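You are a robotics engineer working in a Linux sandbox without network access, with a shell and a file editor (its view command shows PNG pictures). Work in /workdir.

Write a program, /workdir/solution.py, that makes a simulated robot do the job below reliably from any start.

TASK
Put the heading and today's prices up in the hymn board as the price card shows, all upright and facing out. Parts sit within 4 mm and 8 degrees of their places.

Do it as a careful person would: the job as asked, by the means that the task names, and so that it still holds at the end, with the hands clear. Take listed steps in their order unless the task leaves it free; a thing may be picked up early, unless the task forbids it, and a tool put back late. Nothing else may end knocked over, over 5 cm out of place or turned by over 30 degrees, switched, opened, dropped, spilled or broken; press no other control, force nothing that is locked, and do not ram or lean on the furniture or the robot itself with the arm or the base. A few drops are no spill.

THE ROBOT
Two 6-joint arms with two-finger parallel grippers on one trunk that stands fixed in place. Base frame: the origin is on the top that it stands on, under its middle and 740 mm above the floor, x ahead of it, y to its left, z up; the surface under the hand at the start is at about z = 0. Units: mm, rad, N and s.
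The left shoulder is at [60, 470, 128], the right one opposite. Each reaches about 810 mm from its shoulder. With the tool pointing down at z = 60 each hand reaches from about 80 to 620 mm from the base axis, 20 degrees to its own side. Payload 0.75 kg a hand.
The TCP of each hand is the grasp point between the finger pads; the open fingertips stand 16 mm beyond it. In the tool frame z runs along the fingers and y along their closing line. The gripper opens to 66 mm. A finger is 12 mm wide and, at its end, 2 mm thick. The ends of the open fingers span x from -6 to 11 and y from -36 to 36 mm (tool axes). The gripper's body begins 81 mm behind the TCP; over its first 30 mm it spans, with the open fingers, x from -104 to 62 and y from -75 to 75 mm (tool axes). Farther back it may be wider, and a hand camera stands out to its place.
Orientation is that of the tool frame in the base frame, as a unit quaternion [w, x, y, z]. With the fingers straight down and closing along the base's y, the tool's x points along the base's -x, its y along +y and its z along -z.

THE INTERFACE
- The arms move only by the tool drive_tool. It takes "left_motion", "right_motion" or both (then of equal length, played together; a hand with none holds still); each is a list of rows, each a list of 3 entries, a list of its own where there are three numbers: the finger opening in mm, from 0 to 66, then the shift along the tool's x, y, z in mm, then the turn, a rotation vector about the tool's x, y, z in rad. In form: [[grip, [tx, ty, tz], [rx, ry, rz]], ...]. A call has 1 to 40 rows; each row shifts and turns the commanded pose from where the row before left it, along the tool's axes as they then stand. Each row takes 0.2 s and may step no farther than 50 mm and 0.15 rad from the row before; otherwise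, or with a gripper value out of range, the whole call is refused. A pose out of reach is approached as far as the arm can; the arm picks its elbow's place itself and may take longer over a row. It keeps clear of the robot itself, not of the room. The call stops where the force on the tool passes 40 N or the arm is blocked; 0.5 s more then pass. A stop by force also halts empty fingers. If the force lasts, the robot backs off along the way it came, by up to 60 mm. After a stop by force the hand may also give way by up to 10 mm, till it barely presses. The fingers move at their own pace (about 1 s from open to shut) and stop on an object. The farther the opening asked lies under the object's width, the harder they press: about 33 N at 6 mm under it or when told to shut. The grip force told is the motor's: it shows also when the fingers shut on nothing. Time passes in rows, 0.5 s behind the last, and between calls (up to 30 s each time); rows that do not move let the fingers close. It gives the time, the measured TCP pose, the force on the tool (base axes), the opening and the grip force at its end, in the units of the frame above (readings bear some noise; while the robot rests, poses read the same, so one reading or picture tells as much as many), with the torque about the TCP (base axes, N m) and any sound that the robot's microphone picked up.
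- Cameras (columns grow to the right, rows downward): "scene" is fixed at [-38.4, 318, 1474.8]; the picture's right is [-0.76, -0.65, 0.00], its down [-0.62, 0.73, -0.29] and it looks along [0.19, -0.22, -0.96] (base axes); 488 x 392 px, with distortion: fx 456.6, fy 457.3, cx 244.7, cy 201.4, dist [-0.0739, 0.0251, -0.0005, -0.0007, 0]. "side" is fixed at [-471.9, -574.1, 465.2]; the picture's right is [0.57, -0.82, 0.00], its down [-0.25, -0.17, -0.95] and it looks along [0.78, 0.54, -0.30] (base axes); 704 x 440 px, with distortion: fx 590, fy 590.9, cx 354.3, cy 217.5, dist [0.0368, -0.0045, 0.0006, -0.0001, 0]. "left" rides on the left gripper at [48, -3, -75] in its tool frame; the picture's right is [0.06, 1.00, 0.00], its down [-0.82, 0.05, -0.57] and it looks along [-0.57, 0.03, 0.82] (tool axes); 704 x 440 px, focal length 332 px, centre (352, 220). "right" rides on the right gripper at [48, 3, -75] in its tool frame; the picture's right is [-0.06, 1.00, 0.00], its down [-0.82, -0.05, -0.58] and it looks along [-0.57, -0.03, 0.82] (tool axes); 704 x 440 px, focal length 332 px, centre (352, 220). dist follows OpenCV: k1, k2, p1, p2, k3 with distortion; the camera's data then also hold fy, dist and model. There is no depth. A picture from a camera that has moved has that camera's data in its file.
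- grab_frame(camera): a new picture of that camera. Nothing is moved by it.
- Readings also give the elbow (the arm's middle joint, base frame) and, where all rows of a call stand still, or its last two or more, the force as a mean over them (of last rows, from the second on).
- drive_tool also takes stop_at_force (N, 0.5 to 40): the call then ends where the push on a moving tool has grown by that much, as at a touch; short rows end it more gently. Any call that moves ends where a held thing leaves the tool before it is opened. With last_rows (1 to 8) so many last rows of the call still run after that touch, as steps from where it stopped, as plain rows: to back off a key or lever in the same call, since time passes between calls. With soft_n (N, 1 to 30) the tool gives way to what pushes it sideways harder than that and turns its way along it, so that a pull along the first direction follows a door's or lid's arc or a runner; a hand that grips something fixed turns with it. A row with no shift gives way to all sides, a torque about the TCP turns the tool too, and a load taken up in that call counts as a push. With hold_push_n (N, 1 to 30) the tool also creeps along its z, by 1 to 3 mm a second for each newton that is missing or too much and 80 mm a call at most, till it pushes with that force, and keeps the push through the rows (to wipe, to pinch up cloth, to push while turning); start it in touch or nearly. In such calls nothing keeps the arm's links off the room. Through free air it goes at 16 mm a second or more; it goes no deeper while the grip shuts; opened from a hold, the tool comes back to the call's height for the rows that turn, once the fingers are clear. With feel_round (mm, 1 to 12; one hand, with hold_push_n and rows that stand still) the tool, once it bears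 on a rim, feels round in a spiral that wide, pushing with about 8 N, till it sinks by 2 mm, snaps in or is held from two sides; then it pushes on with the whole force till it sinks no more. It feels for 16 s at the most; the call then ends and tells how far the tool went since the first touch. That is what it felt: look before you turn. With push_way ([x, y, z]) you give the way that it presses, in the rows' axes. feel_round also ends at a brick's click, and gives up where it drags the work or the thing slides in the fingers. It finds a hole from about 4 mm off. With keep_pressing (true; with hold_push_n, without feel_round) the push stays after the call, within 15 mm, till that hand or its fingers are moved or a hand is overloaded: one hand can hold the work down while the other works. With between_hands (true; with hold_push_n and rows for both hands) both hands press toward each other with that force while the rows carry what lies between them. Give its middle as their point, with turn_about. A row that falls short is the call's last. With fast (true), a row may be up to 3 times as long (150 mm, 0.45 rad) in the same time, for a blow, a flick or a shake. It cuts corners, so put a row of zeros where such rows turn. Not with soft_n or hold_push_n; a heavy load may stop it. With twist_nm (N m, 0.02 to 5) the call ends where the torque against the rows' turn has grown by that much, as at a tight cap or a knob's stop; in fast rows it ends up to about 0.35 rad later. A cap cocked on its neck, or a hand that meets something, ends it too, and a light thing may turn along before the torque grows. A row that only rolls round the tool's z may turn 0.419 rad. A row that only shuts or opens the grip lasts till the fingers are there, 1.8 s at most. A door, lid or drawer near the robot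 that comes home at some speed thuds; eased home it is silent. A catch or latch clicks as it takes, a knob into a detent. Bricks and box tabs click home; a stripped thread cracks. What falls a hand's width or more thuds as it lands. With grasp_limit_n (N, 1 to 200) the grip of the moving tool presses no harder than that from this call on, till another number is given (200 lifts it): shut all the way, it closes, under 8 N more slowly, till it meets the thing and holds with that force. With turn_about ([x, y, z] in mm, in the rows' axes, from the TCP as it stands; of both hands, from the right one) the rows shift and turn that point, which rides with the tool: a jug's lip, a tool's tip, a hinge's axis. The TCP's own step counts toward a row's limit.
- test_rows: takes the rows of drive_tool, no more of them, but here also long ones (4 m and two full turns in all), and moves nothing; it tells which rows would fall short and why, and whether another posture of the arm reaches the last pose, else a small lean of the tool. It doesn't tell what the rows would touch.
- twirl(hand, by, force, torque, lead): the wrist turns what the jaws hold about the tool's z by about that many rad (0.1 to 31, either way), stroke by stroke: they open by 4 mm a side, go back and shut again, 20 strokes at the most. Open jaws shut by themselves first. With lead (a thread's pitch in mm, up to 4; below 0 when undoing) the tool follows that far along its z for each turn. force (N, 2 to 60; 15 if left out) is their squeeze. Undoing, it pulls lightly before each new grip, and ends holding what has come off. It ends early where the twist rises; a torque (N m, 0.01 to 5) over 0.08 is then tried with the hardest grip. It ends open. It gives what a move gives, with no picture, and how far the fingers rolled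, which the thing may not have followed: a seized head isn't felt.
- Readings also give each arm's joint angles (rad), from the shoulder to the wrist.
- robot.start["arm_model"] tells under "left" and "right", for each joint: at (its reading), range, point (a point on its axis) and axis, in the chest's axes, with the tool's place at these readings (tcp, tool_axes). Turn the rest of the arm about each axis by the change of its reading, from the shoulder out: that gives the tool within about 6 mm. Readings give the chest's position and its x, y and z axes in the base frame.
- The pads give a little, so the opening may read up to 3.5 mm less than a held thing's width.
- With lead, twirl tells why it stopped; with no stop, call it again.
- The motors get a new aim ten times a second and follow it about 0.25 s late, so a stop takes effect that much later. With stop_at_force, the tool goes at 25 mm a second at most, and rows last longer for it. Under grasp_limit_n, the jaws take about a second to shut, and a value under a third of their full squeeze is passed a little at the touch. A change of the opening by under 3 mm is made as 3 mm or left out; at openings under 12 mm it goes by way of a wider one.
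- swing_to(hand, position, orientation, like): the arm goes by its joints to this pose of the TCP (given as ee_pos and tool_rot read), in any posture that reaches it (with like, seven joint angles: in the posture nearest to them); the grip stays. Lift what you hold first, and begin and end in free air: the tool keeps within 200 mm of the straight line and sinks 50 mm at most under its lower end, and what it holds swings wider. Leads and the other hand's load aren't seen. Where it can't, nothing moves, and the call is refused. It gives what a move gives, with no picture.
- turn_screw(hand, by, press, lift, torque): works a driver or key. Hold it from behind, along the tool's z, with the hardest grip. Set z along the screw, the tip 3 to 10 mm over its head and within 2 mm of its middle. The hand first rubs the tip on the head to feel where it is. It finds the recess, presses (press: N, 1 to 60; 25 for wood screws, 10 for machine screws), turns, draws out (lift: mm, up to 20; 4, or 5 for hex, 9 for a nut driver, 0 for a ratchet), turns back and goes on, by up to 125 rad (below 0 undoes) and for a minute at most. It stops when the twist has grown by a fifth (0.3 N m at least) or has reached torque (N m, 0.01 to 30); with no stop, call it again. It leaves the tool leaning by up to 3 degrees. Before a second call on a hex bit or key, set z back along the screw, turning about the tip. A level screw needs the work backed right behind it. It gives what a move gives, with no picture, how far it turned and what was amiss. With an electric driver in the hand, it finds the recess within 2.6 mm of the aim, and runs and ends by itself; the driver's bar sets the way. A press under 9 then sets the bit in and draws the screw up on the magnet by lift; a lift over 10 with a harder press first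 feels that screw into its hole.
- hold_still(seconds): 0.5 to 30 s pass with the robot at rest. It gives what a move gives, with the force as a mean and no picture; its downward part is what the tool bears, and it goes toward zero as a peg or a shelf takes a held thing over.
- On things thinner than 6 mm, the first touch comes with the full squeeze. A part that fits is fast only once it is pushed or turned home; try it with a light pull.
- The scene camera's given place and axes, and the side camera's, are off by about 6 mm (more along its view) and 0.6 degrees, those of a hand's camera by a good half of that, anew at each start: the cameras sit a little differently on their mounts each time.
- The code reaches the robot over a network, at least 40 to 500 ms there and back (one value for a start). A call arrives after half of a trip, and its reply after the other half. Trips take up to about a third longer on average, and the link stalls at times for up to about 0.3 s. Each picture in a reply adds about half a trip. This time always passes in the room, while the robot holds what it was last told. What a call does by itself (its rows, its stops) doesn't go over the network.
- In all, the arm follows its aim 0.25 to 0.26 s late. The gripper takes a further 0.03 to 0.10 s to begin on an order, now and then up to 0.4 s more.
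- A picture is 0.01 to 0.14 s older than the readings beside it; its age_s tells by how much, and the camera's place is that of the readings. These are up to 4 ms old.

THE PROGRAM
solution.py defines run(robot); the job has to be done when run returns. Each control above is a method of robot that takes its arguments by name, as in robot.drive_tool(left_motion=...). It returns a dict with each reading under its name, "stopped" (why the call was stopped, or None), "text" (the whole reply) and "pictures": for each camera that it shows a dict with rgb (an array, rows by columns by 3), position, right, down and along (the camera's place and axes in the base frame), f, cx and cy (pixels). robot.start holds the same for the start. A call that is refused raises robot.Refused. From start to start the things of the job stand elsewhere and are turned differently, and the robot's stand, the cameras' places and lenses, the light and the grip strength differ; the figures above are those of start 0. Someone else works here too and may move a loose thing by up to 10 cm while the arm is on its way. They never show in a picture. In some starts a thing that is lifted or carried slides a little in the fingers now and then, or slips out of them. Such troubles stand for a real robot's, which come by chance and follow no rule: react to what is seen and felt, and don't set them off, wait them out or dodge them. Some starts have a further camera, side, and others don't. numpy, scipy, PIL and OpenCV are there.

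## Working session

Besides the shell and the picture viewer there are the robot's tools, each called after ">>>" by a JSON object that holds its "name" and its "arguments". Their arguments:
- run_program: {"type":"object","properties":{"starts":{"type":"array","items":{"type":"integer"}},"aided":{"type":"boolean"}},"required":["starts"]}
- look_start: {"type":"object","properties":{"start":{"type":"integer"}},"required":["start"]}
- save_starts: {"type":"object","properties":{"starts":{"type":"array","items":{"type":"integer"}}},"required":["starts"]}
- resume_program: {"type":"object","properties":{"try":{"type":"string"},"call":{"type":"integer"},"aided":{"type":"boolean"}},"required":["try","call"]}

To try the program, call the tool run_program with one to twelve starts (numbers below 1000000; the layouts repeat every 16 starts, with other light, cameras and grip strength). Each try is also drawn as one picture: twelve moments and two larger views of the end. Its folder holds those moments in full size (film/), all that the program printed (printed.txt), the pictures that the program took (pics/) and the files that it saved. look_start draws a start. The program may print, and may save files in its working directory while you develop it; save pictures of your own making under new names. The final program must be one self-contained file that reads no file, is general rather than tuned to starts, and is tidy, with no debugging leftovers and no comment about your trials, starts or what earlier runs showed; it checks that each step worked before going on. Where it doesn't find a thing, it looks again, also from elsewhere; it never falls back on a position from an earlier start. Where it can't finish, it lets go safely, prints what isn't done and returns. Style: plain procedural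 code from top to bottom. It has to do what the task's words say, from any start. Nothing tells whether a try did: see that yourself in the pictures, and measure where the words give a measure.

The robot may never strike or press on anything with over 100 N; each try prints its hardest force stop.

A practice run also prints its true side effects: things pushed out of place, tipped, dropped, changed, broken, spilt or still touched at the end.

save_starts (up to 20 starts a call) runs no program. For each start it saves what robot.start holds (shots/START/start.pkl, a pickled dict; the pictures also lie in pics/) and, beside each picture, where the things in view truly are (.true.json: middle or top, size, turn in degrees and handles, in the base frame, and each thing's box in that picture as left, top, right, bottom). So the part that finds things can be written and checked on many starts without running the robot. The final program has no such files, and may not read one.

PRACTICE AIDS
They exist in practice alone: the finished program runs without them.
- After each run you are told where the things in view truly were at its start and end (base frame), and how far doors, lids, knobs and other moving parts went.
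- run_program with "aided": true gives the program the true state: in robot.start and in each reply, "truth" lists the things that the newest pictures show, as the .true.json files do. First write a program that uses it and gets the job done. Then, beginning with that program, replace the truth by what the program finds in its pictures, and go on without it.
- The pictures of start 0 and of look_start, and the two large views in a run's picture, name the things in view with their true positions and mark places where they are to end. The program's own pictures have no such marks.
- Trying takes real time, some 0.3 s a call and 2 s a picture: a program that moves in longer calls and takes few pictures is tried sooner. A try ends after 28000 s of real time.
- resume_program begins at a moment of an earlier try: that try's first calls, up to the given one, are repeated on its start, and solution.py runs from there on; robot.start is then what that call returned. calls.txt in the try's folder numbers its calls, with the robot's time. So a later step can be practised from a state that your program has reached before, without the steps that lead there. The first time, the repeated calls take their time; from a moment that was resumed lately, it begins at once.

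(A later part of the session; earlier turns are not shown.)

```bash
cd /workdir && cat src/1_base.py src/2_motion.py
```

```text
"""Put the heading and the day's prices up in the hymn board, as the price card shows.

The scene camera tells roughly where the board, the two racks and the card stand. The hand
cameras then fit edge models of these things, and one Kalman filter keeps both their places
and the arms' joint errors. The card's words and digits are matched against the plates' faces,
and each plate is taken by its top edge, carried over and lowered into its slot.

A thing's own frame lies on the table: u to the right as seen from its front, v to its back,
z up. A plate's frame lies at the middle of its lower edge. Lengths are in mm.
"""
from contextlib import suppress
from types import SimpleNamespace

import cv2
import numpy as np
from scipy.ndimage import map_coordinates, maximum_filter
from scipy.optimize import linear_sum_assignment
from scipy.sparse.csgraph import dijkstra
from scipy.spatial import ConvexHull, KDTree
from scipy.spatial.transform import Rotation

# Plates, slots and furniture.
PLATE_SIZE = {"tile": (42.0, 64.0), "slat": (120.0, 64.0), "heading": (170.0, 88.0)}
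TIP = {"tile": 10.0, "slat": 5.0, "heading": 4.0}
GRIP_DEPTHS = {"tile": [12], "slat": [24, 18, 12], "heading": [40, 29, 18]}
PINCHES = {"tile": (42.0, 49.0, [(0, 0, 38), (0, 0, 46), (0, 0, 26), (0, 0, 12)]),
           "slat": (64.0, 66.0, [(u, 0, 32) for u in (0, -22, 22, -43, 43)]),
           "heading": (57.5, 66.0, [(u, 0, 29) for u in (-74, 74)])}
THICKNESS = 6.0
SLOT_DEPTH = 14.3
TREAD_Z = [26.3, 78.3, 130.3, 182.3]
TREAD_FRONT = [-88.85, -38.85, 11.15, 61.15]
SLOT_V = [-75.0, -25.0, 25.0, 75.0]
COLUMNS = [("slat", -72.0), ("tile", 25.0), ("tile", 77.0)]
SLOT_NAMES = [f"the {row} row's {part}" for row in ("bottom", "middle", "top")
              for part in ("slat", "first digit", "second digit")] + ["the heading"]
CARD_LEAN = np.radians(30.0)
CARD_COLUMNS = [(-155.5, -0.5), (16.0, 66.4), (74.8, 125.2)]
CARD_ROWS = [(27.0, 76.6), (87.0, 136.6), (147.0, 196.6)]

# The robot.
JOINTS = [0, 1, 3, 4, 5, 6]
JOINT_ERRORS = [0.001, 0.02, 0.025, 0.04, 0.04, 0.08]
JOINT_DRIFT = [0.002, 0.002, 0.002, 0.004, 0.003, 0.004]
CAMERA_ERRORS = [0.006, 0.006, 0.006]
WIDE, AJAR, LOOSE = 66.0, 28.0, 20.0
RETRIES = 3
FINGER_OUTLINE = np.array([[14.7, 18.1, -20.0], [7.7, 1.5, 16.0], [7.7, 0.0, 16.0],
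                           [-2.3, 0.0, 16.0], [-17.0, 4.0, -25.0]])


# ---------------------------------------------------------------- poses and solids

def rot(vector):
    return cv2.Rodrigues(np.array(vector, float))[0]


def turn_of(matrix):
    return Rotation.from_matrix(matrix).as_rotvec()


def pose(position=(0, 0, 0), turn=(0, 0, 0)):
    result = np.eye(4)
    result[:3, :3] = rot(turn)
    result[:3, 3] = position
    return result


def pose_from(position, axes):
    result = np.eye(4)
    result[:3, :3] = Rotation.from_matrix(axes).as_matrix()
    result[:3, 3] = position
    return result


def inv(frame):
    result = np.eye(4)
    result[:3, :3] = frame[:3, :3].T
    result[:3, 3] = -frame[:3, :3].T @ frame[:3, 3]
    return result


def apply(frame, points):
    return np.asarray(points, float) @ frame[:3, :3].T + frame[:3, 3]


def difference(start, end):
    """The shift and the turn from one pose to another, in the first one's axes."""
    step = inv(start) @ end
    return np.r_[step[:3, 3], turn_of(step[:3, :3])]


def between(start, end, step):
    """Poses along the straight line, about step mm apart, without the first."""
    change = difference(start, end)
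    count = int(max(np.linalg.norm(change[:3]), 250 * np.linalg.norm(change[3:])) / step) + 1
    return [start @ pose(change[:3] * k / count, change[3:] * k / count) for k in range(1, count + 1)]


def grid(*axes):
    return np.array(np.meshgrid(*axes, indexing="ij"), float).reshape(len(axes), -1).T


def solid(points):
    """The convex hull of points: its face planes, and its edges with the two faces at each."""
    points = np.array(points, float)
    hull = ConvexHull(points)
    planes, face = np.unique(hull.equations.round(5) + 0.0, axis=0, return_inverse=True)
    face = face.ravel()
    edges = [[*np.delete(corners, k), face[i], face[other]]
             for i, corners in enumerate(hull.simplices)
             for k, other in enumerate(hull.neighbors[i]) if face[i] < face[other]]
    return SimpleNamespace(points=points, planes=planes, edges=np.array(edges))


def moved(body, frame):
    return SimpleNamespace(points=apply(frame, body.points), planes=body.planes @ inv(frame), edges=body.edges)


def first_hit(bodies, origin, rays):
    """For each ray, the multiple of it at which it first enters one of the solids."""
    nearest = np.full(len(rays), np.inf)
    for body in bodies:
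        rate = rays @ body.planes[:, :3].T + 1e-12
        reach = -(body.planes @ np.r_[origin, 1]) / rate
        enter = np.where(rate < 0, reach, 0).max(1)
        leave = np.where(rate > 0, reach, np.inf).min(1)
        nearest = np.minimum(nearest, np.where(enter < leave, enter, np.inf))
    return nearest


def plate_solid(kind):
    width, height = PLATE_SIZE[kind]
    if kind == "heading":
        half = [(width / 2, 0), (width / 2, 52.8), (0, height)]
    else:
        radius = 11.0
        half = [(width / 2, 0)] + [(width / 2 - radius * (1 - np.cos(a)), height - radius * (1 - np.sin(a)))
                                   for a in np.linspace(0, np.pi / 2, 5)]
    return solid(np.unique([(s * u, t * THICKNESS / 2, z) for u, z in half for s in (-1, 1) for t in (-1, 1)], axis=0))


PLATES = {kind: plate_solid(kind) for kind in PLATE_SIZE}


# ---------------------------------------------------------------- models of the things

def new_slot(kind, u, v, floor, filled):
    """A slot. Its writing is that of its plate's face; what the card shows for it is wanted."""
    return SimpleNamespace(kind=kind, frame=pose([u, v, floor]), filled=filled, writing=None, wanted=None, done=False)


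def line(start, end, dark_side, signed=True, weight=1.0):
    """A straight edge. An unsigned one may be darker on either side."""
    return np.r_[start, end, dark_side, signed, weight].astype(float)


def rim_lines(slot, z, weight):
    """The outline of a slot's dark inside, just under its bevel."""
    u, v = PLATE_SIZE[slot.kind][0] / 2 + 0.75, 3.6
    lines = []
    for s in (-1, 1):
        lines.append(line(*apply(slot.frame, [[-u, s * v, z], [u, s * v, z]]), [0, -s, 0], weight=weight))
        lines.append(line(*apply(slot.frame, [[s * u, -2.4, z], [s * u, 2.4, z]]), [-s, 0, 0], weight=2 * weight))
    return lines


def new_thing(name, index, slots, solids, lines):
    return SimpleNamespace(name=name, index=np.arange(index, index + 3), slots=slots, solids=solids, lines=lines,
                           stray=new_slot("tile", 0, 0, 0, False), behind=None, scene_place=None, confirmed=False)


def board_model(index):
    slots = [new_slot(kind, u, v, z - SLOT_DEPTH, False)
             for row, v, z in zip(3 * [COLUMNS] + [[("heading", 0.0)]], SLOT_V, TREAD_Z) for kind, u in row]
    inner, outer, back = 145.0, 156.8, 88.8
    solids, lines = [], [rim for slot in slots for rim in rim_lines(slot, SLOT_DEPTH - 1, 1.0)]
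    for front, rear, z in zip(TREAD_FRONT, TREAD_FRONT[1:] + [back], TREAD_Z):
        solids.append(solid(grid([-inner, inner], [front + 0.5, back - 0.5], [0, z - 1.6])))
        lines.append(line([-inner, front, z], [inner, front, z], [0, 1, 1], False, 0.6))
        lines += [line([s * inner, front + 2, z], [s * inner, rear - 2, z], [s, 0, 0], False, 0.6) for s in (-1, 1)]
    lines.append(line([-inner, back, TREAD_Z[3]], [inner, back, TREAD_Z[3]], [0, -1, -1], False, 0.6))
    cheek = [(-92, 0), (-92, 35.8), (78, 221.5), (93, 207.3), (93, 0)]
    for s in (-1, 1):
        solids.append(solid([(s * u, v, z) for u in (inner + 0.5, outer - 0.5) for v, z in cheek]))
        lines += [line([s * u, -89, 40.3], [s * u, 76.6, 221.1], [-s, 0, 0], False, 0.3) for u in (inner, outer)]
    return new_thing("hymn board", index, slots, solids, lines)


def rack_model(name, index, size, slots):
    base = solid(grid([-size[0] / 2, size[0] / 2], [-size[1] / 2, size[1] / 2], [0, 16.4]))
    corners = np.array([[-1, -1], [1, -1], [1, 1], [-1, 1], [-1, -1]]) * size / 2
    lines = [line([*a, 18], [*b, 18], [*(a + b), 0], False, 0.05) for a, b in zip(corners, corners[1:])]
    slots = [new_slot(kind, u, v, 6.0, True) for kind, u, v in slots]
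    return new_thing(name, index, slots, [base], lines + [rim for slot in slots for rim in rim_lines(slot, 11, 0.15)])


def on_card(u, s):
    """The point of the card's face that lies s up its slope."""
    return np.stack(np.broadcast_arrays(u, np.sin(CARD_LEAN) * s, np.cos(CARD_LEAN) * s), -1)


def card_model(index):
    lines = []
    for left, right in CARD_COLUMNS:
        for low, high in CARD_ROWS:
            lines += [line(on_card(left + 6, s), on_card(right - 6, s), on_card(0, way), weight=0.05)
                      for s, way in ((low, 1), (high, -1))]
            lines += [line(on_card(u, low + 6), on_card(u, high - 6), [way, 0, 0], weight=0.05)
                      for u, way in ((left, 1), (right, -1))]
    body = solid([(u, v, z) for u in (-210, 210) for v, z in ((2, 0), (195, 0), (155, 265))])
    return new_thing("price card", index, [], [body], lines)


def plates_in(thing, but=None):
    slots = thing.slots + [thing.stray]
    return [moved(PLATES[slot.kind], slot.frame) for slot in slots if slot.filled and slot is not but]


def thing_pose(thing, state):
    x, y, yaw = state[thing.index]
    return pose([x, y, 0], [0, 0, yaw])


# ---------------------------------------------------------------- kinematics

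def new_arm(start, hand):
    model, chest = start["arm_model"][hand], np.array(start["chest position"])
    axes = np.array(model["axis"])[JOINTS]
    arm = SimpleNamespace(
        hand=hand, side=1 if hand == "left" else -1,
        zero=np.array(model["at"])[JOINTS], axes=axes / np.linalg.norm(axes, axis=1)[:, None],
        points=np.array(model["point"])[JOINTS] + chest, limits=np.array(model["range"])[JOINTS],
        tool=pose_from(model["tcp"] + chest, np.array(model["tool_axes"]).T),
        grip=WIDE, way=np.zeros(6), bias=np.zeros((3, 6)), held=None, in_hand=None, seen=set(),
        state=np.zeros(21), covariance=np.diag(np.r_[JOINT_ERRORS, CAMERA_ERRORS, np.ones(12)] ** 2))
    take_readings(arm, start)
    arm.command = arm.read.copy()
    arm.lens = arm.eye = inv(arm.read) @ camera_pose(start["pictures"][hand])
    return arm


def take_readings(arm, reply):
    w, x, y, z = reply[arm.hand + "_tool_rot"]
    arm.read = pose(reply[arm.hand + "_ee_pos"], Rotation.from_quat([x, y, z, w]).as_rotvec())
    arm.joints = inverse(arm, arm.read, np.array(reply[arm.hand + "_joint angles"])[JOINTS])[0]
    arm.opening = reply[arm.hand + "_opening"]


def links(arm, joints):
    """The tool's pose, and the axis and a point of each joint."""
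    turn, shift = np.eye(3), np.zeros(3)
    axes, points = np.empty((6, 3)), np.empty((6, 3))
    for k, angle in enumerate(joints - arm.zero):
        axes[k], points[k] = turn @ arm.axes[k], turn @ arm.points[k] + shift
        turn = turn @ rot(arm.axes[k] * angle)
        shift = points[k] - turn @ arm.points[k]
    frame = np.eye(4)
    frame[:3, :3], frame[:3, 3] = turn, shift
    return frame @ arm.tool, axes, points


def forward(arm, joints):
    return links(arm, joints)[0]


def inverse(arm, target, seed=None):
    """Joint angles for a pose of the tool, and whether they reach it well within their range."""
    if seed is None:
        wrist = apply(target, [0, 0, -200]) - arm.points[0]
        bearing, facing = np.arctan2(wrist[1], wrist[0]), np.arctan2(target[1, 0], target[0, 0])
        seed = [-arm.side * bearing, 0, 1.5, 0, 1.6, arm.side * ((facing - bearing) % (2 * np.pi) - np.pi)]
    joints = np.array(seed, float)
    for _ in range(30):
        tool, axes, points = links(arm, joints)
        error = np.r_[target[:3, 3] - tool[:3, 3], 200 * turn_of(target[:3, :3] @ tool[:3, :3].T)]
        if np.abs(error).max() < 0.01:
            low, high = arm.limits.T
            return joints, bool((joints > low + 0.15).all() and (joints < high - 0.1).all() and joints[4] > 0.25)
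        rates = np.c_[np.cross(axes, tool[:3, 3] - points), 200 * axes].T
        step = np.linalg.solve(rates.T @ rates + 10 * np.eye(6), rates.T @ error)
        joints += step * min(1, 0.4 / np.abs(step).max())
    return joints, False


def tool_pose(arm):
    """Where the tool truly is, as far as the pictures have shown the joints' errors."""
    return forward(arm, arm.joints + arm.state[:6])


def joints_for(arm, target, seed=None):
    """The joint readings at which the tool truly has this pose."""
    error = arm.state[:6]
    joints, reached = inverse(arm, target, None if seed is None else seed + error)
    return joints - error, reached


# ---------------------------------------------------------------- moving an arm

class Trouble(Exception):
    """A step didn't work."""


class NoWay(Trouble):
    """An arm can't get to where it is wanted."""


class Astray(Trouble):
    """A plate has left the fingers and isn't known to stand in its slot."""


def lag(arm, joints, way):
    """How far each joint's command has to lie beyond the joint to bring it there in that way."""
    reach = np.linalg.norm(forward(arm, joints)[:2, 3] - arm.points[0, :2]) - 380
    load = np.array([0, -13.2 - 0.062 * reach, -10.5, 0, -1.5, 0])
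    friction = np.array([5.4, 10.1 + 0.013 * reach, 7.5, 2.7, 2.5, 5.5])
    return (load + way * friction) / 1000 + arm.bias[way.astype(int), np.arange(6)]


def joint_distance(change):
    """About how far a change of the joints moves the hand."""
    return np.linalg.norm(change * [500, 500, 450, 250, 250, 250], axis=-1)


def note_motion(job, reply):
    """Take over a move's readings, also of the resting arm, which creeps. The joints' errors drift with the way gone."""
    for arm in job.arms:
        before = arm.joints
        take_readings(arm, reply)
        way = np.linalg.norm(arm.joints - before)
        arm.covariance[range(6), range(6)] += min(0.0006, way) ** 2 + np.square(JOINT_DRIFT) * way


def swing(job, arm, joints):
    """Go to nearby joint angles by an absolute command, as the sum of the rows drifts."""
    joints = joints + lag(arm, joints, arm.way)
    command = forward(arm, joints)
    x, y, z, w = Rotation.from_matrix(command[:3, :3]).as_quat().tolist()
    with suppress(job.robot.Refused):
        note_motion(job, job.robot.swing_to(hand=arm.hand, position=command[:3, 3].tolist(), orientation=[w, x, y, z],
                                            like=np.insert(joints, 2, 0).tolist()))
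        arm.command = command


def send(job, arm, commands):
    """Play commanded poses as rows."""
    for first in range(0, len(commands), 40):
        rows = []
        for command in commands[first:first + 40]:
            step = difference(arm.command, command)
            rows.append([float(arm.grip), step[:3].tolist(), step[3:].tolist()])
            arm.command = command
        reply = job.robot.drive_tool(**{arm.hand + "_motion": rows})
        note_motion(job, reply)
        if reply["stopped"]:
            arm.way, arm.command = np.zeros(6), arm.read
            swing(job, arm, arm.joints)
        if arm.held and arm.opening < 1.5:
            arm.held = None
            raise Astray("it slipped out of the fingers")
        if reply["stopped"]:
            raise Trouble(f"the {arm.hand} arm was stopped: {reply['stopped']}")


def drive(job, arm, path, free=True):
    """Follow a path of joint angles, making up for friction. In free air, learn from what is left."""
    commands, last = [arm.command], arm.joints
    for joints in path:
        moving = np.abs(joints - last) > 0.0007
        arm.way = np.where(moving, np.sign(joints - last), arm.way)
        last = np.where(moving, joints, last)
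        commands += between(commands[-1], forward(arm, last + lag(arm, last, arm.way)), 36)
    send(job, arm, commands[1:] + commands[-1:])
    if free:
        arm.bias[arm.way.astype(int), np.arange(6)] += 0.6 * np.clip(last - arm.joints, -0.005, 0.005)
        arm.bias = np.clip(arm.bias, -0.02, 0.02)


def glide(job, arm, targets, step=10, free=True):
    """Take the tool along straight lines through these poses."""
    path, poses = [arm.joints], [tool_pose(arm)] + targets
    for start, end in zip(poses, poses[1:]):
        for target in between(start, end, step):
            joints, reached = joints_for(arm, target, path[-1])
            if not reached:
                raise NoWay(f"the {arm.hand} arm can't reach")
            path.append(joints)
    drive(job, arm, path[1:], free)


def set_grip(job, arm, opening):
    arm.grip = opening
    send(job, arm, [arm.command])
    if abs(arm.opening - opening) > 3:
        send(job, arm, [arm.command] * 2)


# ---------------------------------------------------------------- keeping clear

def box_points(xs, ys, zs):
    """Points on the faces of a box, 12 mm apart at the most."""
    points = grid(*[np.linspace(low, high, int(np.ceil((high - low) / 12)) + 1) for low, high in (xs, ys, zs)])
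    return points[((points == points.min(0)) | (points == points.max(0))).any(1)]


HAND_BODY = [box_points((-24, 24), (-75, 75), (-90, -78)), box_points((45, 66), (-10, 10), (-87, -65)),
             box_points((-104, -55), (-22, 22), (-133, -97)), box_points((-36, 36), (-36, 36), (-240, -100))[::3]]
FINGER_BODY = np.array([(x, y, z) for back, front, outer, z in ((-2, 8, 2, 16), (-6, 10, 7, 4), (-11, 13, 13, -8),
                                                                (-17, 15, 18, -20), (-22, 22, 22, -32), (-28, 28, 25, -45),
                                                                (-28, 28, 25, -60))
                        for x in (back, (back + front) / 2, front) for y in (0, outer / 2, outer)])
HAND_BOX = solid(np.r_[grid([-115, 75], [-85, 85], [-250, -70]), grid([-25, 25], [-55, 55], [25])])


def other_arm(job, arm):
    return job.arms[arm is job.arms[0]]


def hand_parts(opening):
    finger = FINGER_BODY + [0, opening / 2, 0]
    return HAND_BODY + [finger, finger * [1, -1, 1]]


def hand_points(opening, held=None, in_hand=None):
    """Points on the hand, and on the plate that it holds."""
    points = np.concatenate(hand_parts(opening))
    if held:
        width, height = PLATE_SIZE[held]
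        plate = box_points((-width / 2, width / 2), (-THICKNESS / 2, THICKNESS / 2), (0, min(height, 64)))
        points = np.r_[points, apply(in_hand, plate)]
    return points


def obstacles(job, arm, but=None):
    """The face planes of all that stands about, and where each solid's planes begin.

    What the arm's own camera hasn't seen yet counts as larger.
    """
    other = other_arm(job, arm)
    planes = [body.planes for body in job.fixed] + [moved(HAND_BOX, tool_pose(other)).planes]
    if other.held:
        planes.append(moved(PLATES[other.held], tool_pose(other) @ other.in_hand).planes)
    for thing in job.things:
        if thing.scene_place is not None:
            doubt = [0, 0, 0, 0 if thing.name in arm.seen else 10]
            planes += [moved(body, thing_pose(thing, arm.state)).planes - doubt
                       for body in thing.solids + plates_in(thing, but)]
    return np.concatenate(planes), np.cumsum([0] + [len(each) for each in planes[:-1]])


def clearance(room, points, tool):
    planes, firsts = room
    planes = (planes @ tool).astype(np.float32)
    return np.maximum.reduceat(planes[:, :3] @ points.T.astype(np.float32) + planes[:, 3:], firsts).min()


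def carried_points(arm):
    return hand_points(max(arm.grip, arm.opening), arm.held, arm.in_hand)


def waypoints(job, arm, joints):
    """Joint angles that lead away from a pose: upward, to the board's front and towards the shoulder."""
    tool = forward(arm, joints)
    front = -thing_pose(job.board, arm.state)[:3, 1]
    inward = (arm.points[0] - tool[:3, 3]) * [1, 1, 0]
    inward /= np.linalg.norm(inward)
    shifts = [aside + [0, 0, up] for up in (0, 15, 35, 60, 100, 150, 210)
              for aside in (0 * front, 50 * front, 110 * front, 70 * inward, 140 * inward)]
    found = [inverse(arm, pose(shift) @ tool, joints) for shift in shifts[1:]]
    raised = [joints - [0, angle, 0, 0, 0, 0] for angle in (0.1, 0.25, 0.5)]
    return [each for each, reached in found if reached] + raised + [np.r_[joints[0], -0.2, 1.1, 0, 1.7, joints[5]]]


def route(job, arm, target, margin):
    """The shortest clear way to a pose over some waypoints, as joint angles at its corners, or None."""
    goal, reached = joints_for(arm, target)
    if not reached:
        return None
    room, points = obstacles(job, arm), carried_points(arm)
    ends = [(end[:3, 3], margin + 2 - clearance(room, points, end)) for end in (tool_pose(arm), target)]

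    def spare_room(joints):
        tool = forward(arm, joints + arm.state[:6])
        slack = max(0, *(max(0, lack) * (1 - np.linalg.norm(tool[:3, 3] - end) / 150) for end, lack in ends))
        return clearance(room, points, tool) - margin + slack

    def is_clear(a, b):
        gone, length = 0, joint_distance(b - a)
        while gone < length:
            spare = spare_room(a + (b - a) * gone / length)
            if spare < 0:
                return False
            gone += max(10, 0.8 * spare)
        return True

    nodes = [each for end in (arm.joints, goal) for each in waypoints(job, arm, end) if spare_room(each) > 0]
    nodes = np.array([arm.joints, goal] + nodes)
    cost, checked = joint_distance(nodes[:, None] - nodes) + 25, set()
    for _ in range(400):
        before = dijkstra(cost, indices=1, return_predecessors=True)[1]
        if before[0] < 0:
            break
        way = [0]
        while way[-1] != 1:
            way.append(before[way[-1]])
        for a, b in zip(way, way[1:]):
            if (a, b) not in checked and not is_clear(nodes[a], nodes[b]):
                cost[a, b] = cost[b, a] = np.inf
                break
            checked.add((a, b))
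        else:
            return nodes[way]
    return None


def travel(job, arm, target, margins=(25, 14, 7)):
    """Go to a pose through free air, with the first of these margins that leaves a way."""
    for margin in margins:
        way = route(job, arm, target, margin)
        if way is not None:
            drive(job, arm, [joints for a, b in zip(way, way[1:])
                             for joints in np.linspace(a, b, int(joint_distance(b - a) / 30) + 2)[1:]], False)
            return swing(job, arm, way[-1])
    raise NoWay(f"the {arm.hand} arm has no clear way")
```

```bash
cd /workdir && cat src/6_task.py
```

```text
# ---------------------------------------------------------------- taking and placing plates

def slot_pose(arm, thing, slot, up=0.0):
    return thing_pose(thing, arm.state) @ slot.frame @ pose([0, 0, up])


def over_slot(arm, thing, slot, up, along=0.0, back=0.0, tipped=False):
    """A plate's pose with its lower corner on the camera's side so far from the end of a slot's mouth."""
    corner = np.array([-arm.side * PLATE_SIZE[slot.kind][0] / 2, 0, 0])
    tip = -arm.side * tipped * np.radians(TIP[slot.kind])
    return slot_pose(arm, thing, slot, SLOT_DEPTH) @ pose(corner + [-arm.side * along, back, up], [0, tip, 0]) @ pose(-corner)


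def overlap(kind, grasp):
    """How far the fingertips reach down over a plate, and so how far it can slide in them."""
    return PLATE_SIZE[kind][1] - grasp[2, 3] + 16


def hovering(arm, thing, slot, grasp):
    """The tool's pose at which a plate is above a slot, however far it has slid."""
    return over_slot(arm, thing, slot, overlap(slot.kind, grasp) + 4, 0, -8) @ grasp


def choose_grasp(job, arm, rack, source, slot):
    """The tool's pose on a plate's top edge: deep, with room and a bent elbow at the rack and at the board. Or None."""
    room, best, most = obstacles(job, arm, source), None, -np.inf
    for depth, tilt in grid(GRIP_DEPTHS[slot.kind], range(-15, 50, 5)):
        grasp = pose([0, 0, PLATE_SIZE[slot.kind][1] - depth]) @ hand_turn(-arm.side * 90, tilt)
        at_rack = [slot_pose(arm, rack, source, up) @ grasp for up in (-2, depth + 23, depth + 58) if source]
        at_board = [slot_pose(arm, job.board, slot, -2) @ grasp, hovering(arm, job.board, slot, grasp)]
        at_board += [over_slot(arm, job.board, slot, up, tipped=True) @ grasp for up in (-8, 18)]
        postures = [joints_for(arm, tool) for tool in at_rack + at_board]
        space = min(clearance(room, hand_points(opening), tool)
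                    for opening, tools in ((AJAR, at_rack), (LOOSE, at_board)) for tool in tools)
        stretch = max(0, 1.0 - min(joints[2] for joints, _ in postures))
        worth = min(space, 6) + min(space, 14) / 4 - 15 * stretch - abs(tilt - 3) / 15 - max(0, tilt - 35) / 3 + depth / 5
        if space > 2 and all(reached for _, reached in postures) and worth > most:
            best, most = grasp, worth
    return best


def settle(job, arm, target, points, tolerance):
    """Close in on a pose till these points of the tool are near enough to their places, anew from above where it sticks."""
    for attempt in range(7):
        if attempt in (2, 4, 6):
            glide(job, arm, [pose([0, 0, 8]) @ target], free=False)
        glide(job, arm, [target])
        miss = (apply(tool_pose(arm), points) - apply(target, points)) * [1, 1, 0.4]
        miss = np.linalg.norm(miss, axis=1).max()
        if miss < tolerance * (1 + attempt / 8):
            break
    if miss > 4 * tolerance:
        raise Trouble(f"the {arm.hand} hand doesn't get to its place")


def let_go(job, arm):
    rise = overlap(arm.held, inv(arm.in_hand)) + 17
    arm.held = None
    set_grip(job, arm, LOOSE)
    glide(job, arm, [pose([0, 0, rise]) @ tool_pose(arm)])
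    set_grip(job, arm, WIDE)


def pick(job, arm, rack, source, slot):
    """Take a plate out of the rack, held so that it can go into a slot of the board."""
    look_round(job)
    sight(job, arm, job.board)
    sight(job, arm, rack)
    grasp = choose_grasp(job, arm, rack, source, slot)
    if grasp is None:
        raise Trouble("it is out of reach")
    clear = overlap(source.kind, grasp)
    travel(job, arm, slot_pose(arm, rack, source, clear + 34) @ grasp)
    if not track(rack, arm, take_shot(job, arm)):
        frame = slot_pose(arm, rack, source, 30)
        locate(job, arm, rack, look_from(job, arm, frame, grid([0, -30, 30, -60, 60], [60, 70], [220, 260])))
        travel(job, arm, slot_pose(arm, rack, source, clear + 34) @ grasp)
    set_grip(job, arm, AJAR)
    glide(job, arm, [slot_pose(arm, rack, source, clear + 7) @ grasp])
    settle(job, arm, slot_pose(arm, rack, source) @ grasp, np.zeros((1, 3)), 1.0)
    track(rack, arm, take_shot(job, arm))
    set_grip(job, arm, 0)
    shift = difference(grasp, inv(slot_pose(arm, rack, source)) @ tool_pose(arm))
    arm.held, arm.in_hand = source.kind, inv(grasp @ pose(shift[:3] * [1, 0, 1], shift[3:] * [0, 1, 0]))
    if not 1.5 < arm.opening < 9:
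        let_go(job, arm)
        raise Trouble("the fingers didn't get it")
    source.filled = False
    glide(job, arm, [pose([0, 0, up]) @ tool_pose(arm) for up in (18, 40)], 5, False)


def lower_corners(arm):
    half = PLATE_SIZE[arm.held][0] / 2
    return apply(arm.in_hand, [[-arm.side * half, 0, 0], [arm.side * half, 0, 0]])


def tool_in_board(job, arm):
    return inv(thing_pose(job.board, arm.state)) @ tool_pose(arm)


def watch_slot(job, watcher, slot):
    """Set the free hand's camera on a slot of the board."""
    sight(job, watcher, job.board)
    views = [(-watcher.side * azimuth, elevation, distance) for azimuth, elevation, distance in WATCH_VIEWS]
    locate(job, watcher, job.board, look_from(job, watcher, slot_pose(watcher, job.board, slot, 55), views))


def watch_plate(job, arm, slot, expected):
    """Where the other hand's camera sees the plate for a slot, in the board's frame, or None."""
    watcher = other_arm(job, arm)
    shot = take_shot(job, watcher)
    camera = camera_in(job.board, watcher, shot, watcher.state)
    for part in hand_parts(arm.opening):
        shot = masked(shot, camera, apply(tool_in_board(job, arm), part))
    track(job.board, watcher, masked(shot, camera, apply(expected, PLATES[slot.kind].points)))
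    return find_plate(slot.writing.lines, shot, camera_in(job.board, watcher, shot, watcher.state), expected,
                      job.board.solids + plates_in(job.board, slot))


def watch_held(job, arm, slot):
    """Find where the held plate is, and so how it lies in the fingers."""
    plate = watch_plate(job, arm, slot, tool_in_board(job, arm) @ arm.in_hand)
    if plate is None:
        raise Trouble("the other hand's camera doesn't show the plate")
    arm.in_hand = inv(tool_in_board(job, arm)) @ plate
    return plate


def is_seated(slot, plate):
    if plate is None:
        return False
    off = difference(slot.frame, plate)
    return abs(off[0]) < 3.5 and abs(off[2]) < 3 and abs(off[4]) < np.radians(3.5)


def lower_in(job, arm, thing, slot, back):
    """Dip a corner of the held plate into a slot, draw it to the slot's end, right it and press it home."""
    settle(job, arm, over_slot(arm, thing, slot, 4, -5, back, True) @ inv(arm.in_hand), lower_corners(arm), 0.8)
    for up, along, tipped in ((-7, -5, True), (-7, 2, True), (-8, 2, False),
                              (-SLOT_DEPTH - 3, 0, False), (-SLOT_DEPTH, 0, False)):
        glide(job, arm, [over_slot(arm, thing, slot, up, along, back, tipped) @ inv(arm.in_hand)], 2, False)


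def follow_board(job, arm):
    """Follow the board with the carrying hand's camera, unless that leans so far back that it looks past it."""
    shot = take_shot(job, arm)
    if thing_edges(job.board, arm, shot, camera_in(job.board, arm, shot, arm.state)).signed.sum() > 50:
        locate(job, arm, job.board, shot)


def insert(job, arm, slot, back):
    """Try to seat the held plate in a slot of the board, aiming so far behind its middle."""
    travel(job, arm, hovering(arm, job.board, slot, inv(arm.in_hand)))
    follow_board(job, arm)
    watch_held(job, arm, slot)
    glide(job, arm, [over_slot(arm, job.board, slot, 12, -5, back, True) @ inv(arm.in_hand)])
    follow_board(job, arm)
    lower_in(job, arm, job.board, slot, back)
    if is_seated(slot, watch_held(job, arm, slot)):
        return True
    glide(job, arm, [pose([0, 0, 25]) @ tool_pose(arm)], 3, False)
    return False


def place(job, arm, slot):
    """Seat the held plate in a slot of the board."""
    look_round(job)
    sight(job, arm, job.board)
    watch_slot(job, other_arm(job, arm), slot)
    if not any(insert(job, arm, slot, back) for back in (0, 0, 1.2, -1.2)):
        raise Trouble("the plate doesn't go into its slot")
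    slot.filled = True


def put_back(job, arm, rack, source):
    """Stand the held plate where it came from."""
    sight(job, arm, rack)
    travel(job, arm, hovering(arm, rack, source, inv(arm.in_hand)))
    track(rack, arm, take_shot(job, arm))
    lower_in(job, arm, rack, source, 0)
    source.filled = True


def set_down(job, arm):
    """Leave a plate that can go nowhere else on the table, under the parked hand."""
    height = apply(tool_pose(arm) @ arm.in_hand, PLATES[arm.held].points)[:, 2].min()
    glide(job, arm, [pose([0, 0, 2 - height]) @ tool_pose(arm)], free=False)
    let_go(job, arm)


def look_into(job, arm, slot):
    """The pose of a slot's plate where a look shows it in that slot of the board, else None."""
    board, slot.filled = job.board, True
    sight(job, arm, board)
    for attempt in range(2):
        shot = look_from(job, arm, slot_pose(arm, board, slot, 38), FACE_VIEWS, attempt)
        camera = camera_in(board, arm, shot, arm.state)
        locate(job, arm, board, masked(shot, camera, apply(slot.frame, PLATES[slot.kind].points)))
        plate = find_plate(slot.writing.lines, shot, camera_in(board, arm, shot, arm.state), slot.frame,
                           board.solids + plates_in(board, slot))
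        if plate is not None:
            return plate
    slot.filled = False
    return None
```

```bash
cd /workdir && cat src/7_fallen.py src/8_job.py
```

```text
# ---------------------------------------------------------------- finding a plate that has fallen

def surroundings(job, arm, thing):
    """The wooden solids and all others, in a thing's frame."""
    wooden, others = [], list(job.fixed[1:])
    for each in job.things:
        frame = thing_pose(each, arm.state)
        (others if each is job.card else wooden).extend(moved(body, frame) for body in each.solids)
        others += [moved(body, frame) for body in plates_in(each)]
    return [[moved(body, inv(thing_pose(thing, arm.state))) for body in bodies] for bodies in (wooden, others)]


def plate_votes(shot, camera, points, wooden, others):
    """1 for points behind a plate's colours in a shot, -2 for those before bare wood, and 0 where it doesn't tell."""
    red, green, blue = np.moveaxis(blur(shot.picture["rgb"], 1.0), 2, 0)
    yellow = (green - blue) / (red + green + blue + 150)
    pixels, eye = project(shot.picture, camera, points), camera[:3, 3]
    votes = np.clip(4 - 7 * sample(yellow, pixels) / np.percentile(yellow[shot.free > 0], 70), -2, 1)
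    hidden = (first_hit(wooden, eye, points - eye) < 1) | np.isfinite(first_hit(others, eye, points - eye))
    return votes * sample(shot.free, pixels) * ~hidden


def rough_plate(kind, views, spot, wooden, others):
    """The pose at which a plate best fills the space that the views leave for it near a spot."""
    pitch, shape = 4.0, np.array([75, 75, 30])
    corner = np.maximum(spot - pitch * shape / 2, [-np.inf, -np.inf, 1])
    cells = corner + pitch * grid(*map(np.arange, shape))
    votes = np.clip(sum(plate_votes(shot, camera, cells, wooden, others) for shot, camera in views), 0, 3)
    width, height = PLATE_SIZE[kind]
    points = grid(np.linspace(3 - width / 2, width / 2 - 3, 7), [0], np.linspace(3, height - 3, 7))
    points = points[(points @ PLATES[kind].planes[:, :3].T + PLATES[kind].planes[:, 3]).max(1) < 0] - [0, 0, height / 2]
    random = np.random.default_rng(0)
    middles = cells[np.argsort(-blur(votes.reshape(shape), 2).ravel())[:3000:10]]
    turns = Rotation.random(len(middles), random).as_matrix()
    for spread in np.geomspace(20, 1, 24):
        noise = random.normal(0, spread, (2, 30, len(middles), 3)) * (np.arange(30) > 0)[:, None, None]
        middles = middles + noise[0]
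        turns = Rotation.from_rotvec(noise[1].reshape(-1, 3) / 40).as_matrix().reshape(30, -1, 3, 3) @ turns
        spots = (turns @ points.T + (middles - corner)[..., None]) / pitch
        match = map_coordinates(votes.reshape(shape), np.moveaxis(spots, 2, 0), order=1).mean(2)
        best = match.argmax(0), np.arange(match.shape[1])
        middles, turns, match = middles[best], turns[best], match[best]
    return pose_from(middles[match.argmax()], turns[match.argmax()]) @ pose([0, 0, -height / 2])


def fit_plate(slot, views, plate, wooden, others):
    """Fit the outline and the writing of a slot's plate to the views: its pose, and how many edge points do and don't agree."""
    body = PLATES[slot.kind]
    centre = pose(body.points.mean(0))
    for reaches in ((9, 6), (5, 3), (3, 2), (2,)):
        covariance, good, bad = np.diag([3, 3, 3, 0.1, 0.1, 0.1]) ** 2, 0, 0
        for shot, camera in views:
            def edges_at(seen_from):
                light, dark = ([moved(each, seen_from @ inv(camera)) for each in bodies] for bodies in (wooden, others))
                lines = silhouette(body, seen_from[:3, 3], 0.6) + slot.writing.lines * (max(reaches) < 4)
                return visible_edges(shot, seen_from, lines, light + [body], dark)

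            fit = fit_edges(shot, lambda change: centre @ inv(plate @ centre @ pose(change[:3], change[3:])) @ camera,
                            edges_at, covariance, np.zeros(6), reaches)
            plate, covariance = plate @ centre @ pose(fit.change[:3], fit.change[3:]) @ inv(centre), fit.covariance
            good, bad = good + fit.count, bad + fit.count * (1 - fit.share) / max(fit.share, 0.01)
    return plate, good, bad


def find_fallen(job, arm, thing, slot, spot):
    """Look at a spot from all round for a slot's plate: its pose in the thing's frame, or None."""
    away = spot - arm.points[0]
    frame, views = pose(spot, [0, 0, np.arctan2(-away[0], away[1])]), []
    for azimuth in (0, -70, -140, 70, 140):
        with suppress(NoWay):
            shot = look_from(job, arm, frame, grid(azimuth + np.array([0, 20, -20]), [60, 68, 52], [300, 260]))
            track(thing, arm, shot)
            views.append((shot, camera_in(thing, arm, shot, arm.state)))
    if len(views) < 2:
        return None
    wooden, others = surroundings(job, arm, thing)
    plate = rough_plate(slot.kind, views, apply(inv(thing_pose(thing, arm.state)), spot), wooden, others)
    centre = pose([0, 0, PLATE_SIZE[slot.kind][1] / 2])
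    flips = [plate @ centre @ pose(turn=turn) @ inv(centre) for turn in np.pi * np.eye(4, 3)]
    plate, good, bad = max((fit_plate(slot, views, flip, wooden, others) for flip in flips), key=lambda fit: fit[1] - fit[2])
    return plate if good > 80 + 2 * bad else None


def search(job, arm, rack, source, slot):
    """Look for a lost plate along its way and round the rack: the thing that it lies by and its place there, or None."""
    source.filled = rack.stray.filled = job.board.stray.filled = False
    start, end = slot_pose(arm, rack, source, 20)[:3, 3], slot_pose(arm, job.board, slot)[:3, 3]
    spots = [(rack, 0.9 * start + 0.1 * end), (job.board, end)]
    spots += [(rack, start + rot([0, 0, angle]) @ [220, 0, 0]) for angle in np.radians(range(0, 360, 60))]
    for thing, spot in spots:
        sight(job, arm, thing)
        plate = find_fallen(job, arm, thing, slot, spot)
        if plate is not None:
            thing.stray = SimpleNamespace(kind=slot.kind, frame=plate, filled=True)
            return thing, thing.stray
    return None


# ---------------------------------------------------------------- taking up a plate that has fallen

def face_grasps(kind):
    """The tool's poses on a plate that take it by its faces, from any side."""
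    side = PLATE_SIZE[kind][0] / 2 - 9
    grasps = [pose([u, 0, z]) @ hand_turn(azimuth, tilt)
              for u, z, azimuth, tilt in grid([-side, 0, side], [8, 32, 50], [-90, 90], range(-180, 180, 30))]
    return [grasp for grasp in grasps if clearance((PLATES[kind].planes, [0]), np.concatenate(HAND_BODY), grasp) > 15]


def ways_to_take(kind):
    """Ways to take a plate by its faces or by two edges: each with its worth, the span, the opening and the tool's path.

    A slat barely fits between the fingers, so one finger goes down first and draws up to its edge.
    """
    ways = [SimpleNamespace(worth=3 - np.linalg.norm(grasp[:3, 3] - [0, 0, 32]) / 40, span=THICKNESS, opening=AJAR,
                            path=[grasp @ pose([0, 0, -back]) for back in (70, 40, 20, 0)]) for grasp in face_grasps(kind)]
    span, opening, places = PINCHES[kind]
    across = pose(turn=[0, 0 if kind == "tile" else np.pi / 2, 0])
    finger, tight = pose([0, opening / 2, 16]), opening - span < 4
    for rank, place in enumerate(places):
        for azimuth, face, lean, reach in grid([0, 180], [-90, 90], [0, -18, 18, -35, 35], [3, 8]):
            grasp = pose(place) @ across @ hand_turn(azimuth, face + lean) @ pose([-3, 0, reach - 16])
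            path = [grasp @ finger @ pose([0, tight * aside, -back], [tight * tilt, 0, 0]) @ inv(finger)
                    for aside, back, tilt in ((3, 70, 0.15), (3, 40, 0.15), (3, 14, 0.15), (3, 0, 0.15), (-3, 0, 0.15), (-3, 0, 0))]
            ways.append(SimpleNamespace(worth=reach / 5 - abs(lean) / 12 - rank / 4, span=span, opening=opening, path=path))
    return ways


def hand_gap(giving, span, taking):
    """The least room between two hands with these poses on a plate, while the one closes and the other opens."""
    giver = np.concatenate([apply(giving, hand_points(opening)) for opening in (span, min(WIDE, span + 22))])
    taker = np.concatenate([apply(taking @ pose([0, 0, -back]), hand_points(opening))
                            for opening, back in ((THICKNESS, 0), (AJAR, 0), (AJAR, 25))])
    return KDTree(giver).query(taker, distance_upper_bound=15)[0].min()


def middle_grasp(kind, way, last):
    """A grasp with which the other hand can take a plate over and hand it back, or None."""
    grasps = face_grasps(kind)
    gaps = [min(hand_gap(way.path[-1], way.span, grasp), hand_gap(grasp, THICKNESS, last), 13) for grasp in grasps]
    best = np.argmax([gap - 2 * abs(grasp[:3, 2] @ last[:3, 2]) - np.linalg.norm(grasp[:3, 3] - [0, 0, 32]) / 40
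                      for gap, grasp in zip(gaps, grasps)])
    return grasps[best] if gaps[best] > 6 else None


def approach(job, arm, thing, last):
    """Go to the start of the best way to take a thing's stray plate. Gives that way and the other hand's grasp after it."""
    plate, room = slot_pose(arm, thing, thing.stray), obstacles(job, arm, thing.stray)
    ways = ways_to_take(thing.stray.kind)
    for way in ways:
        way.space = min(clearance(room, hand_points(way.opening), plate @ step @ pose([0, 0, -4])) for step in way.path)
    for way in sorted(ways, key=lambda way: -way.worth - min(way.space, 4)):
        if way.space > -0.5 and all(joints_for(arm, plate @ step)[1] for step in way.path):
            middle = middle_grasp(thing.stray.kind, way, last)
            if middle is not None:
                with suppress(NoWay):
                    travel(job, arm, plate @ way.path[0])
                    return way, middle
    raise NoWay("there is no room to take the fallen plate")


def take_up(job, arm, thing, way):
    """Take a thing's stray plate in this way, from its start on."""
    def tool_at(step):
        return slot_pose(arm, thing, thing.stray) @ step

    track(thing, arm, take_shot(job, arm))
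    set_grip(job, arm, way.opening)
    glide(job, arm, [tool_at(way.path[2])])
    track(thing, arm, take_shot(job, arm))
    settle(job, arm, tool_at(way.path[2]), np.array([[0, 0, 16]]), 1.0)
    glide(job, arm, [tool_at(step) for step in way.path[3:]], 3, False)
    set_grip(job, arm, 0)
    if abs(arm.opening - way.span + 1) > 3:
        set_grip(job, arm, way.opening)
        glide(job, arm, [tool_at(way.path[0])], free=False)
        raise Trouble("the fingers didn't get the fallen plate")
    arm.held, arm.in_hand, thing.stray.filled = thing.stray.kind, inv(way.path[-1]), False
    glide(job, arm, [pose([0, 0, 40]) @ tool_pose(arm)], 5, False)


def meeting(job, giver, grasp):
    """A pose of the held plate, in the board's frame, at which both arms stand most easily for a handover."""
    taker, best, least = other_arm(job, giver), None, np.inf
    tools = [(giver, inv(giver.in_hand)), (giver, inv(giver.in_hand) @ pose([0, 0, -70])),
             (taker, grasp), (taker, grasp @ pose([0, 0, -110]))]
    random, room = np.random.default_rng(job.failures), obstacles(job, giver)
    for turn in Rotation.random(3000, random).as_matrix():
        plate = pose_from(random.uniform([200, -40, 330], [340, 40, 430]), turn)
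        if all((plate @ tool)[1:3, 2] @ [arm.side, 0.5] < -0.6 for arm, tool in tools):
            postures = [joints_for(arm, plate @ tool) for arm, tool in tools]
            strain = max(np.linalg.norm((joints[2:] - [1.4, 0, 1.2, 0]) * [1, 0.7, 1.5, 0.3]) for joints, _ in postures)
            space = clearance(room, carried_points(giver), plate @ inv(giver.in_hand))
            if strain < least and space > 40 and all(reached for _, reached in postures):
                best, least = plate, strain
    if best is None:
        raise NoWay("the hands can't meet")
    return inv(thing_pose(job.board, giver.state)) @ best


def hand_over(job, giver, grasp):
    """Pass the held plate to the other hand, which takes it with this grasp."""
    taker = other_arm(job, giver)
    park(job, taker)
    sight(job, taker, job.board)
    travel(job, giver, thing_pose(job.board, giver.state) @ meeting(job, giver, grasp) @ inv(giver.in_hand))
    target = thing_pose(job.board, taker.state) @ tool_in_board(job, giver) @ giver.in_hand @ grasp
    travel(job, taker, target @ pose([0, 0, -110]))
    set_grip(job, taker, AJAR)
    glide(job, taker, [target @ pose([0, 0, -50])])
    glide(job, taker, [target], 5)
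    set_grip(job, taker, 0)
    if not 1.5 < taker.opening < 7:
        set_grip(job, taker, AJAR)
        glide(job, taker, [target @ pose([0, 0, -110])])
        raise Trouble("the other hand didn't get the plate")
    taker.held, taker.in_hand, giver.held = giver.held, inv(grasp), None
    set_grip(job, giver, min(WIDE, giver.opening + 22))
    glide(job, giver, [tool_pose(giver) @ pose([0, 0, -70])])
    set_grip(job, giver, WIDE)


def fetch(job, arm, thing, source, slot):
    """Get hold of a plate as its slot of the board needs it. One that lies badly goes to the other hand and back."""
    if source is not thing.stray or choose_grasp(job, arm, thing, source, slot) is not None:
        return persist(pick, job, arm, thing, source, slot)
    grasp = choose_grasp(job, arm, None, None, slot)
    if grasp is None:
        raise Trouble("its slot is out of reach")
    way, middle = approach(job, arm, thing, grasp)
    take_up(job, arm, thing, way)
    persist(hand_over, job, arm, middle)
    persist(hand_over, job, other_arm(job, arm), grasp)


# ---------------------------------------------------------------- the job

def draw_back(job, arm):
    look_round(job)
    for each in (other_arm(job, arm), arm):
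        park(job, each, outside=job.failures == 2)
        if not each.held:
            set_grip(job, each, WIDE)


def regroup(job, arm):
    """Draw back and look at everything afresh."""
    draw_back(job, arm)
    for each in job.arms:
        each.seen.clear()
        each.covariance += np.diag(np.r_[np.multiply(JOINT_ERRORS, 0.3), np.zeros(3), np.tile([12, 12, 0.04], 4)] ** 2)
    look_round(job, afresh=True)


def persist(step, job, arm, *arguments):
    """Do a step, with a fresh look after each failure."""
    for failures in range(RETRIES + 1):
        job.failures = failures
        try:
            if failures:
                regroup(job, arm)
            return step(job, arm, *arguments)
        except Astray:
            raise
        except (Trouble, job.robot.Refused) as trouble:
            print(f"{step.__name__}: {trouble}")
    raise Trouble(f"{step.__name__} failed again and again")


def put_up(job, arm, rack, source, slot):
    """Bring a plate into its slot of the board. Where that goes wrong, see where it is and take it anew."""
    slot.writing, whereabouts = source.writing, (rack, source)
    for _ in range(5):
        try:
            fetch(job, arm, *whereabouts, slot)
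            persist(place, job, arm, slot)
            let_go(job, arm)
            if is_seated(slot, watch_plate(job, arm, slot, slot.frame)):
                return True
        except Trouble as trouble:
            print(trouble)
        for each in job.arms:
            if each.held:
                persist(put_back, job, each, rack, source)
                let_go(job, each)
        persist(draw_back, job, arm)
        if is_seated(slot, persist(look_into, job, arm, slot)):
            return True
        whereabouts = (job.board, slot) if slot.filled else persist(search, job, arm, rack, source, slot)
        if whereabouts is None:
            break
    return False


def fill_board(job):
    """The digits first, then the slats, and last the heading, which would stand in the hands' way."""
    left, right = job.arms
    find_things(job)
    persist(learn_arm, job, left)
    park(job, left)
    persist(learn_arm, job, right)
    persist(read_card, job, right)
    for arm, rack in ((right, job.tiles), (left, job.slats)):
        park(job, other_arm(job, arm))
        for source, slot in persist(choose_plates, job, arm, rack):
            slot.done = put_up(job, arm, rack, source, slot)


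def run(robot):
    job = new_job(robot)
    try:
        fill_board(job)
    except (Trouble, robot.Refused) as trouble:
        print(trouble)
    for arm in job.arms:
        with suppress(Trouble, robot.Refused):
            park(job, arm)
            if arm.held:
                set_down(job, arm)
    missing = [name for name, slot in zip(SLOT_NAMES, job.board.slots) if not slot.done]
    print("Not done: " + ", ".join(missing) if missing else "The heading and all prices are up.")
```

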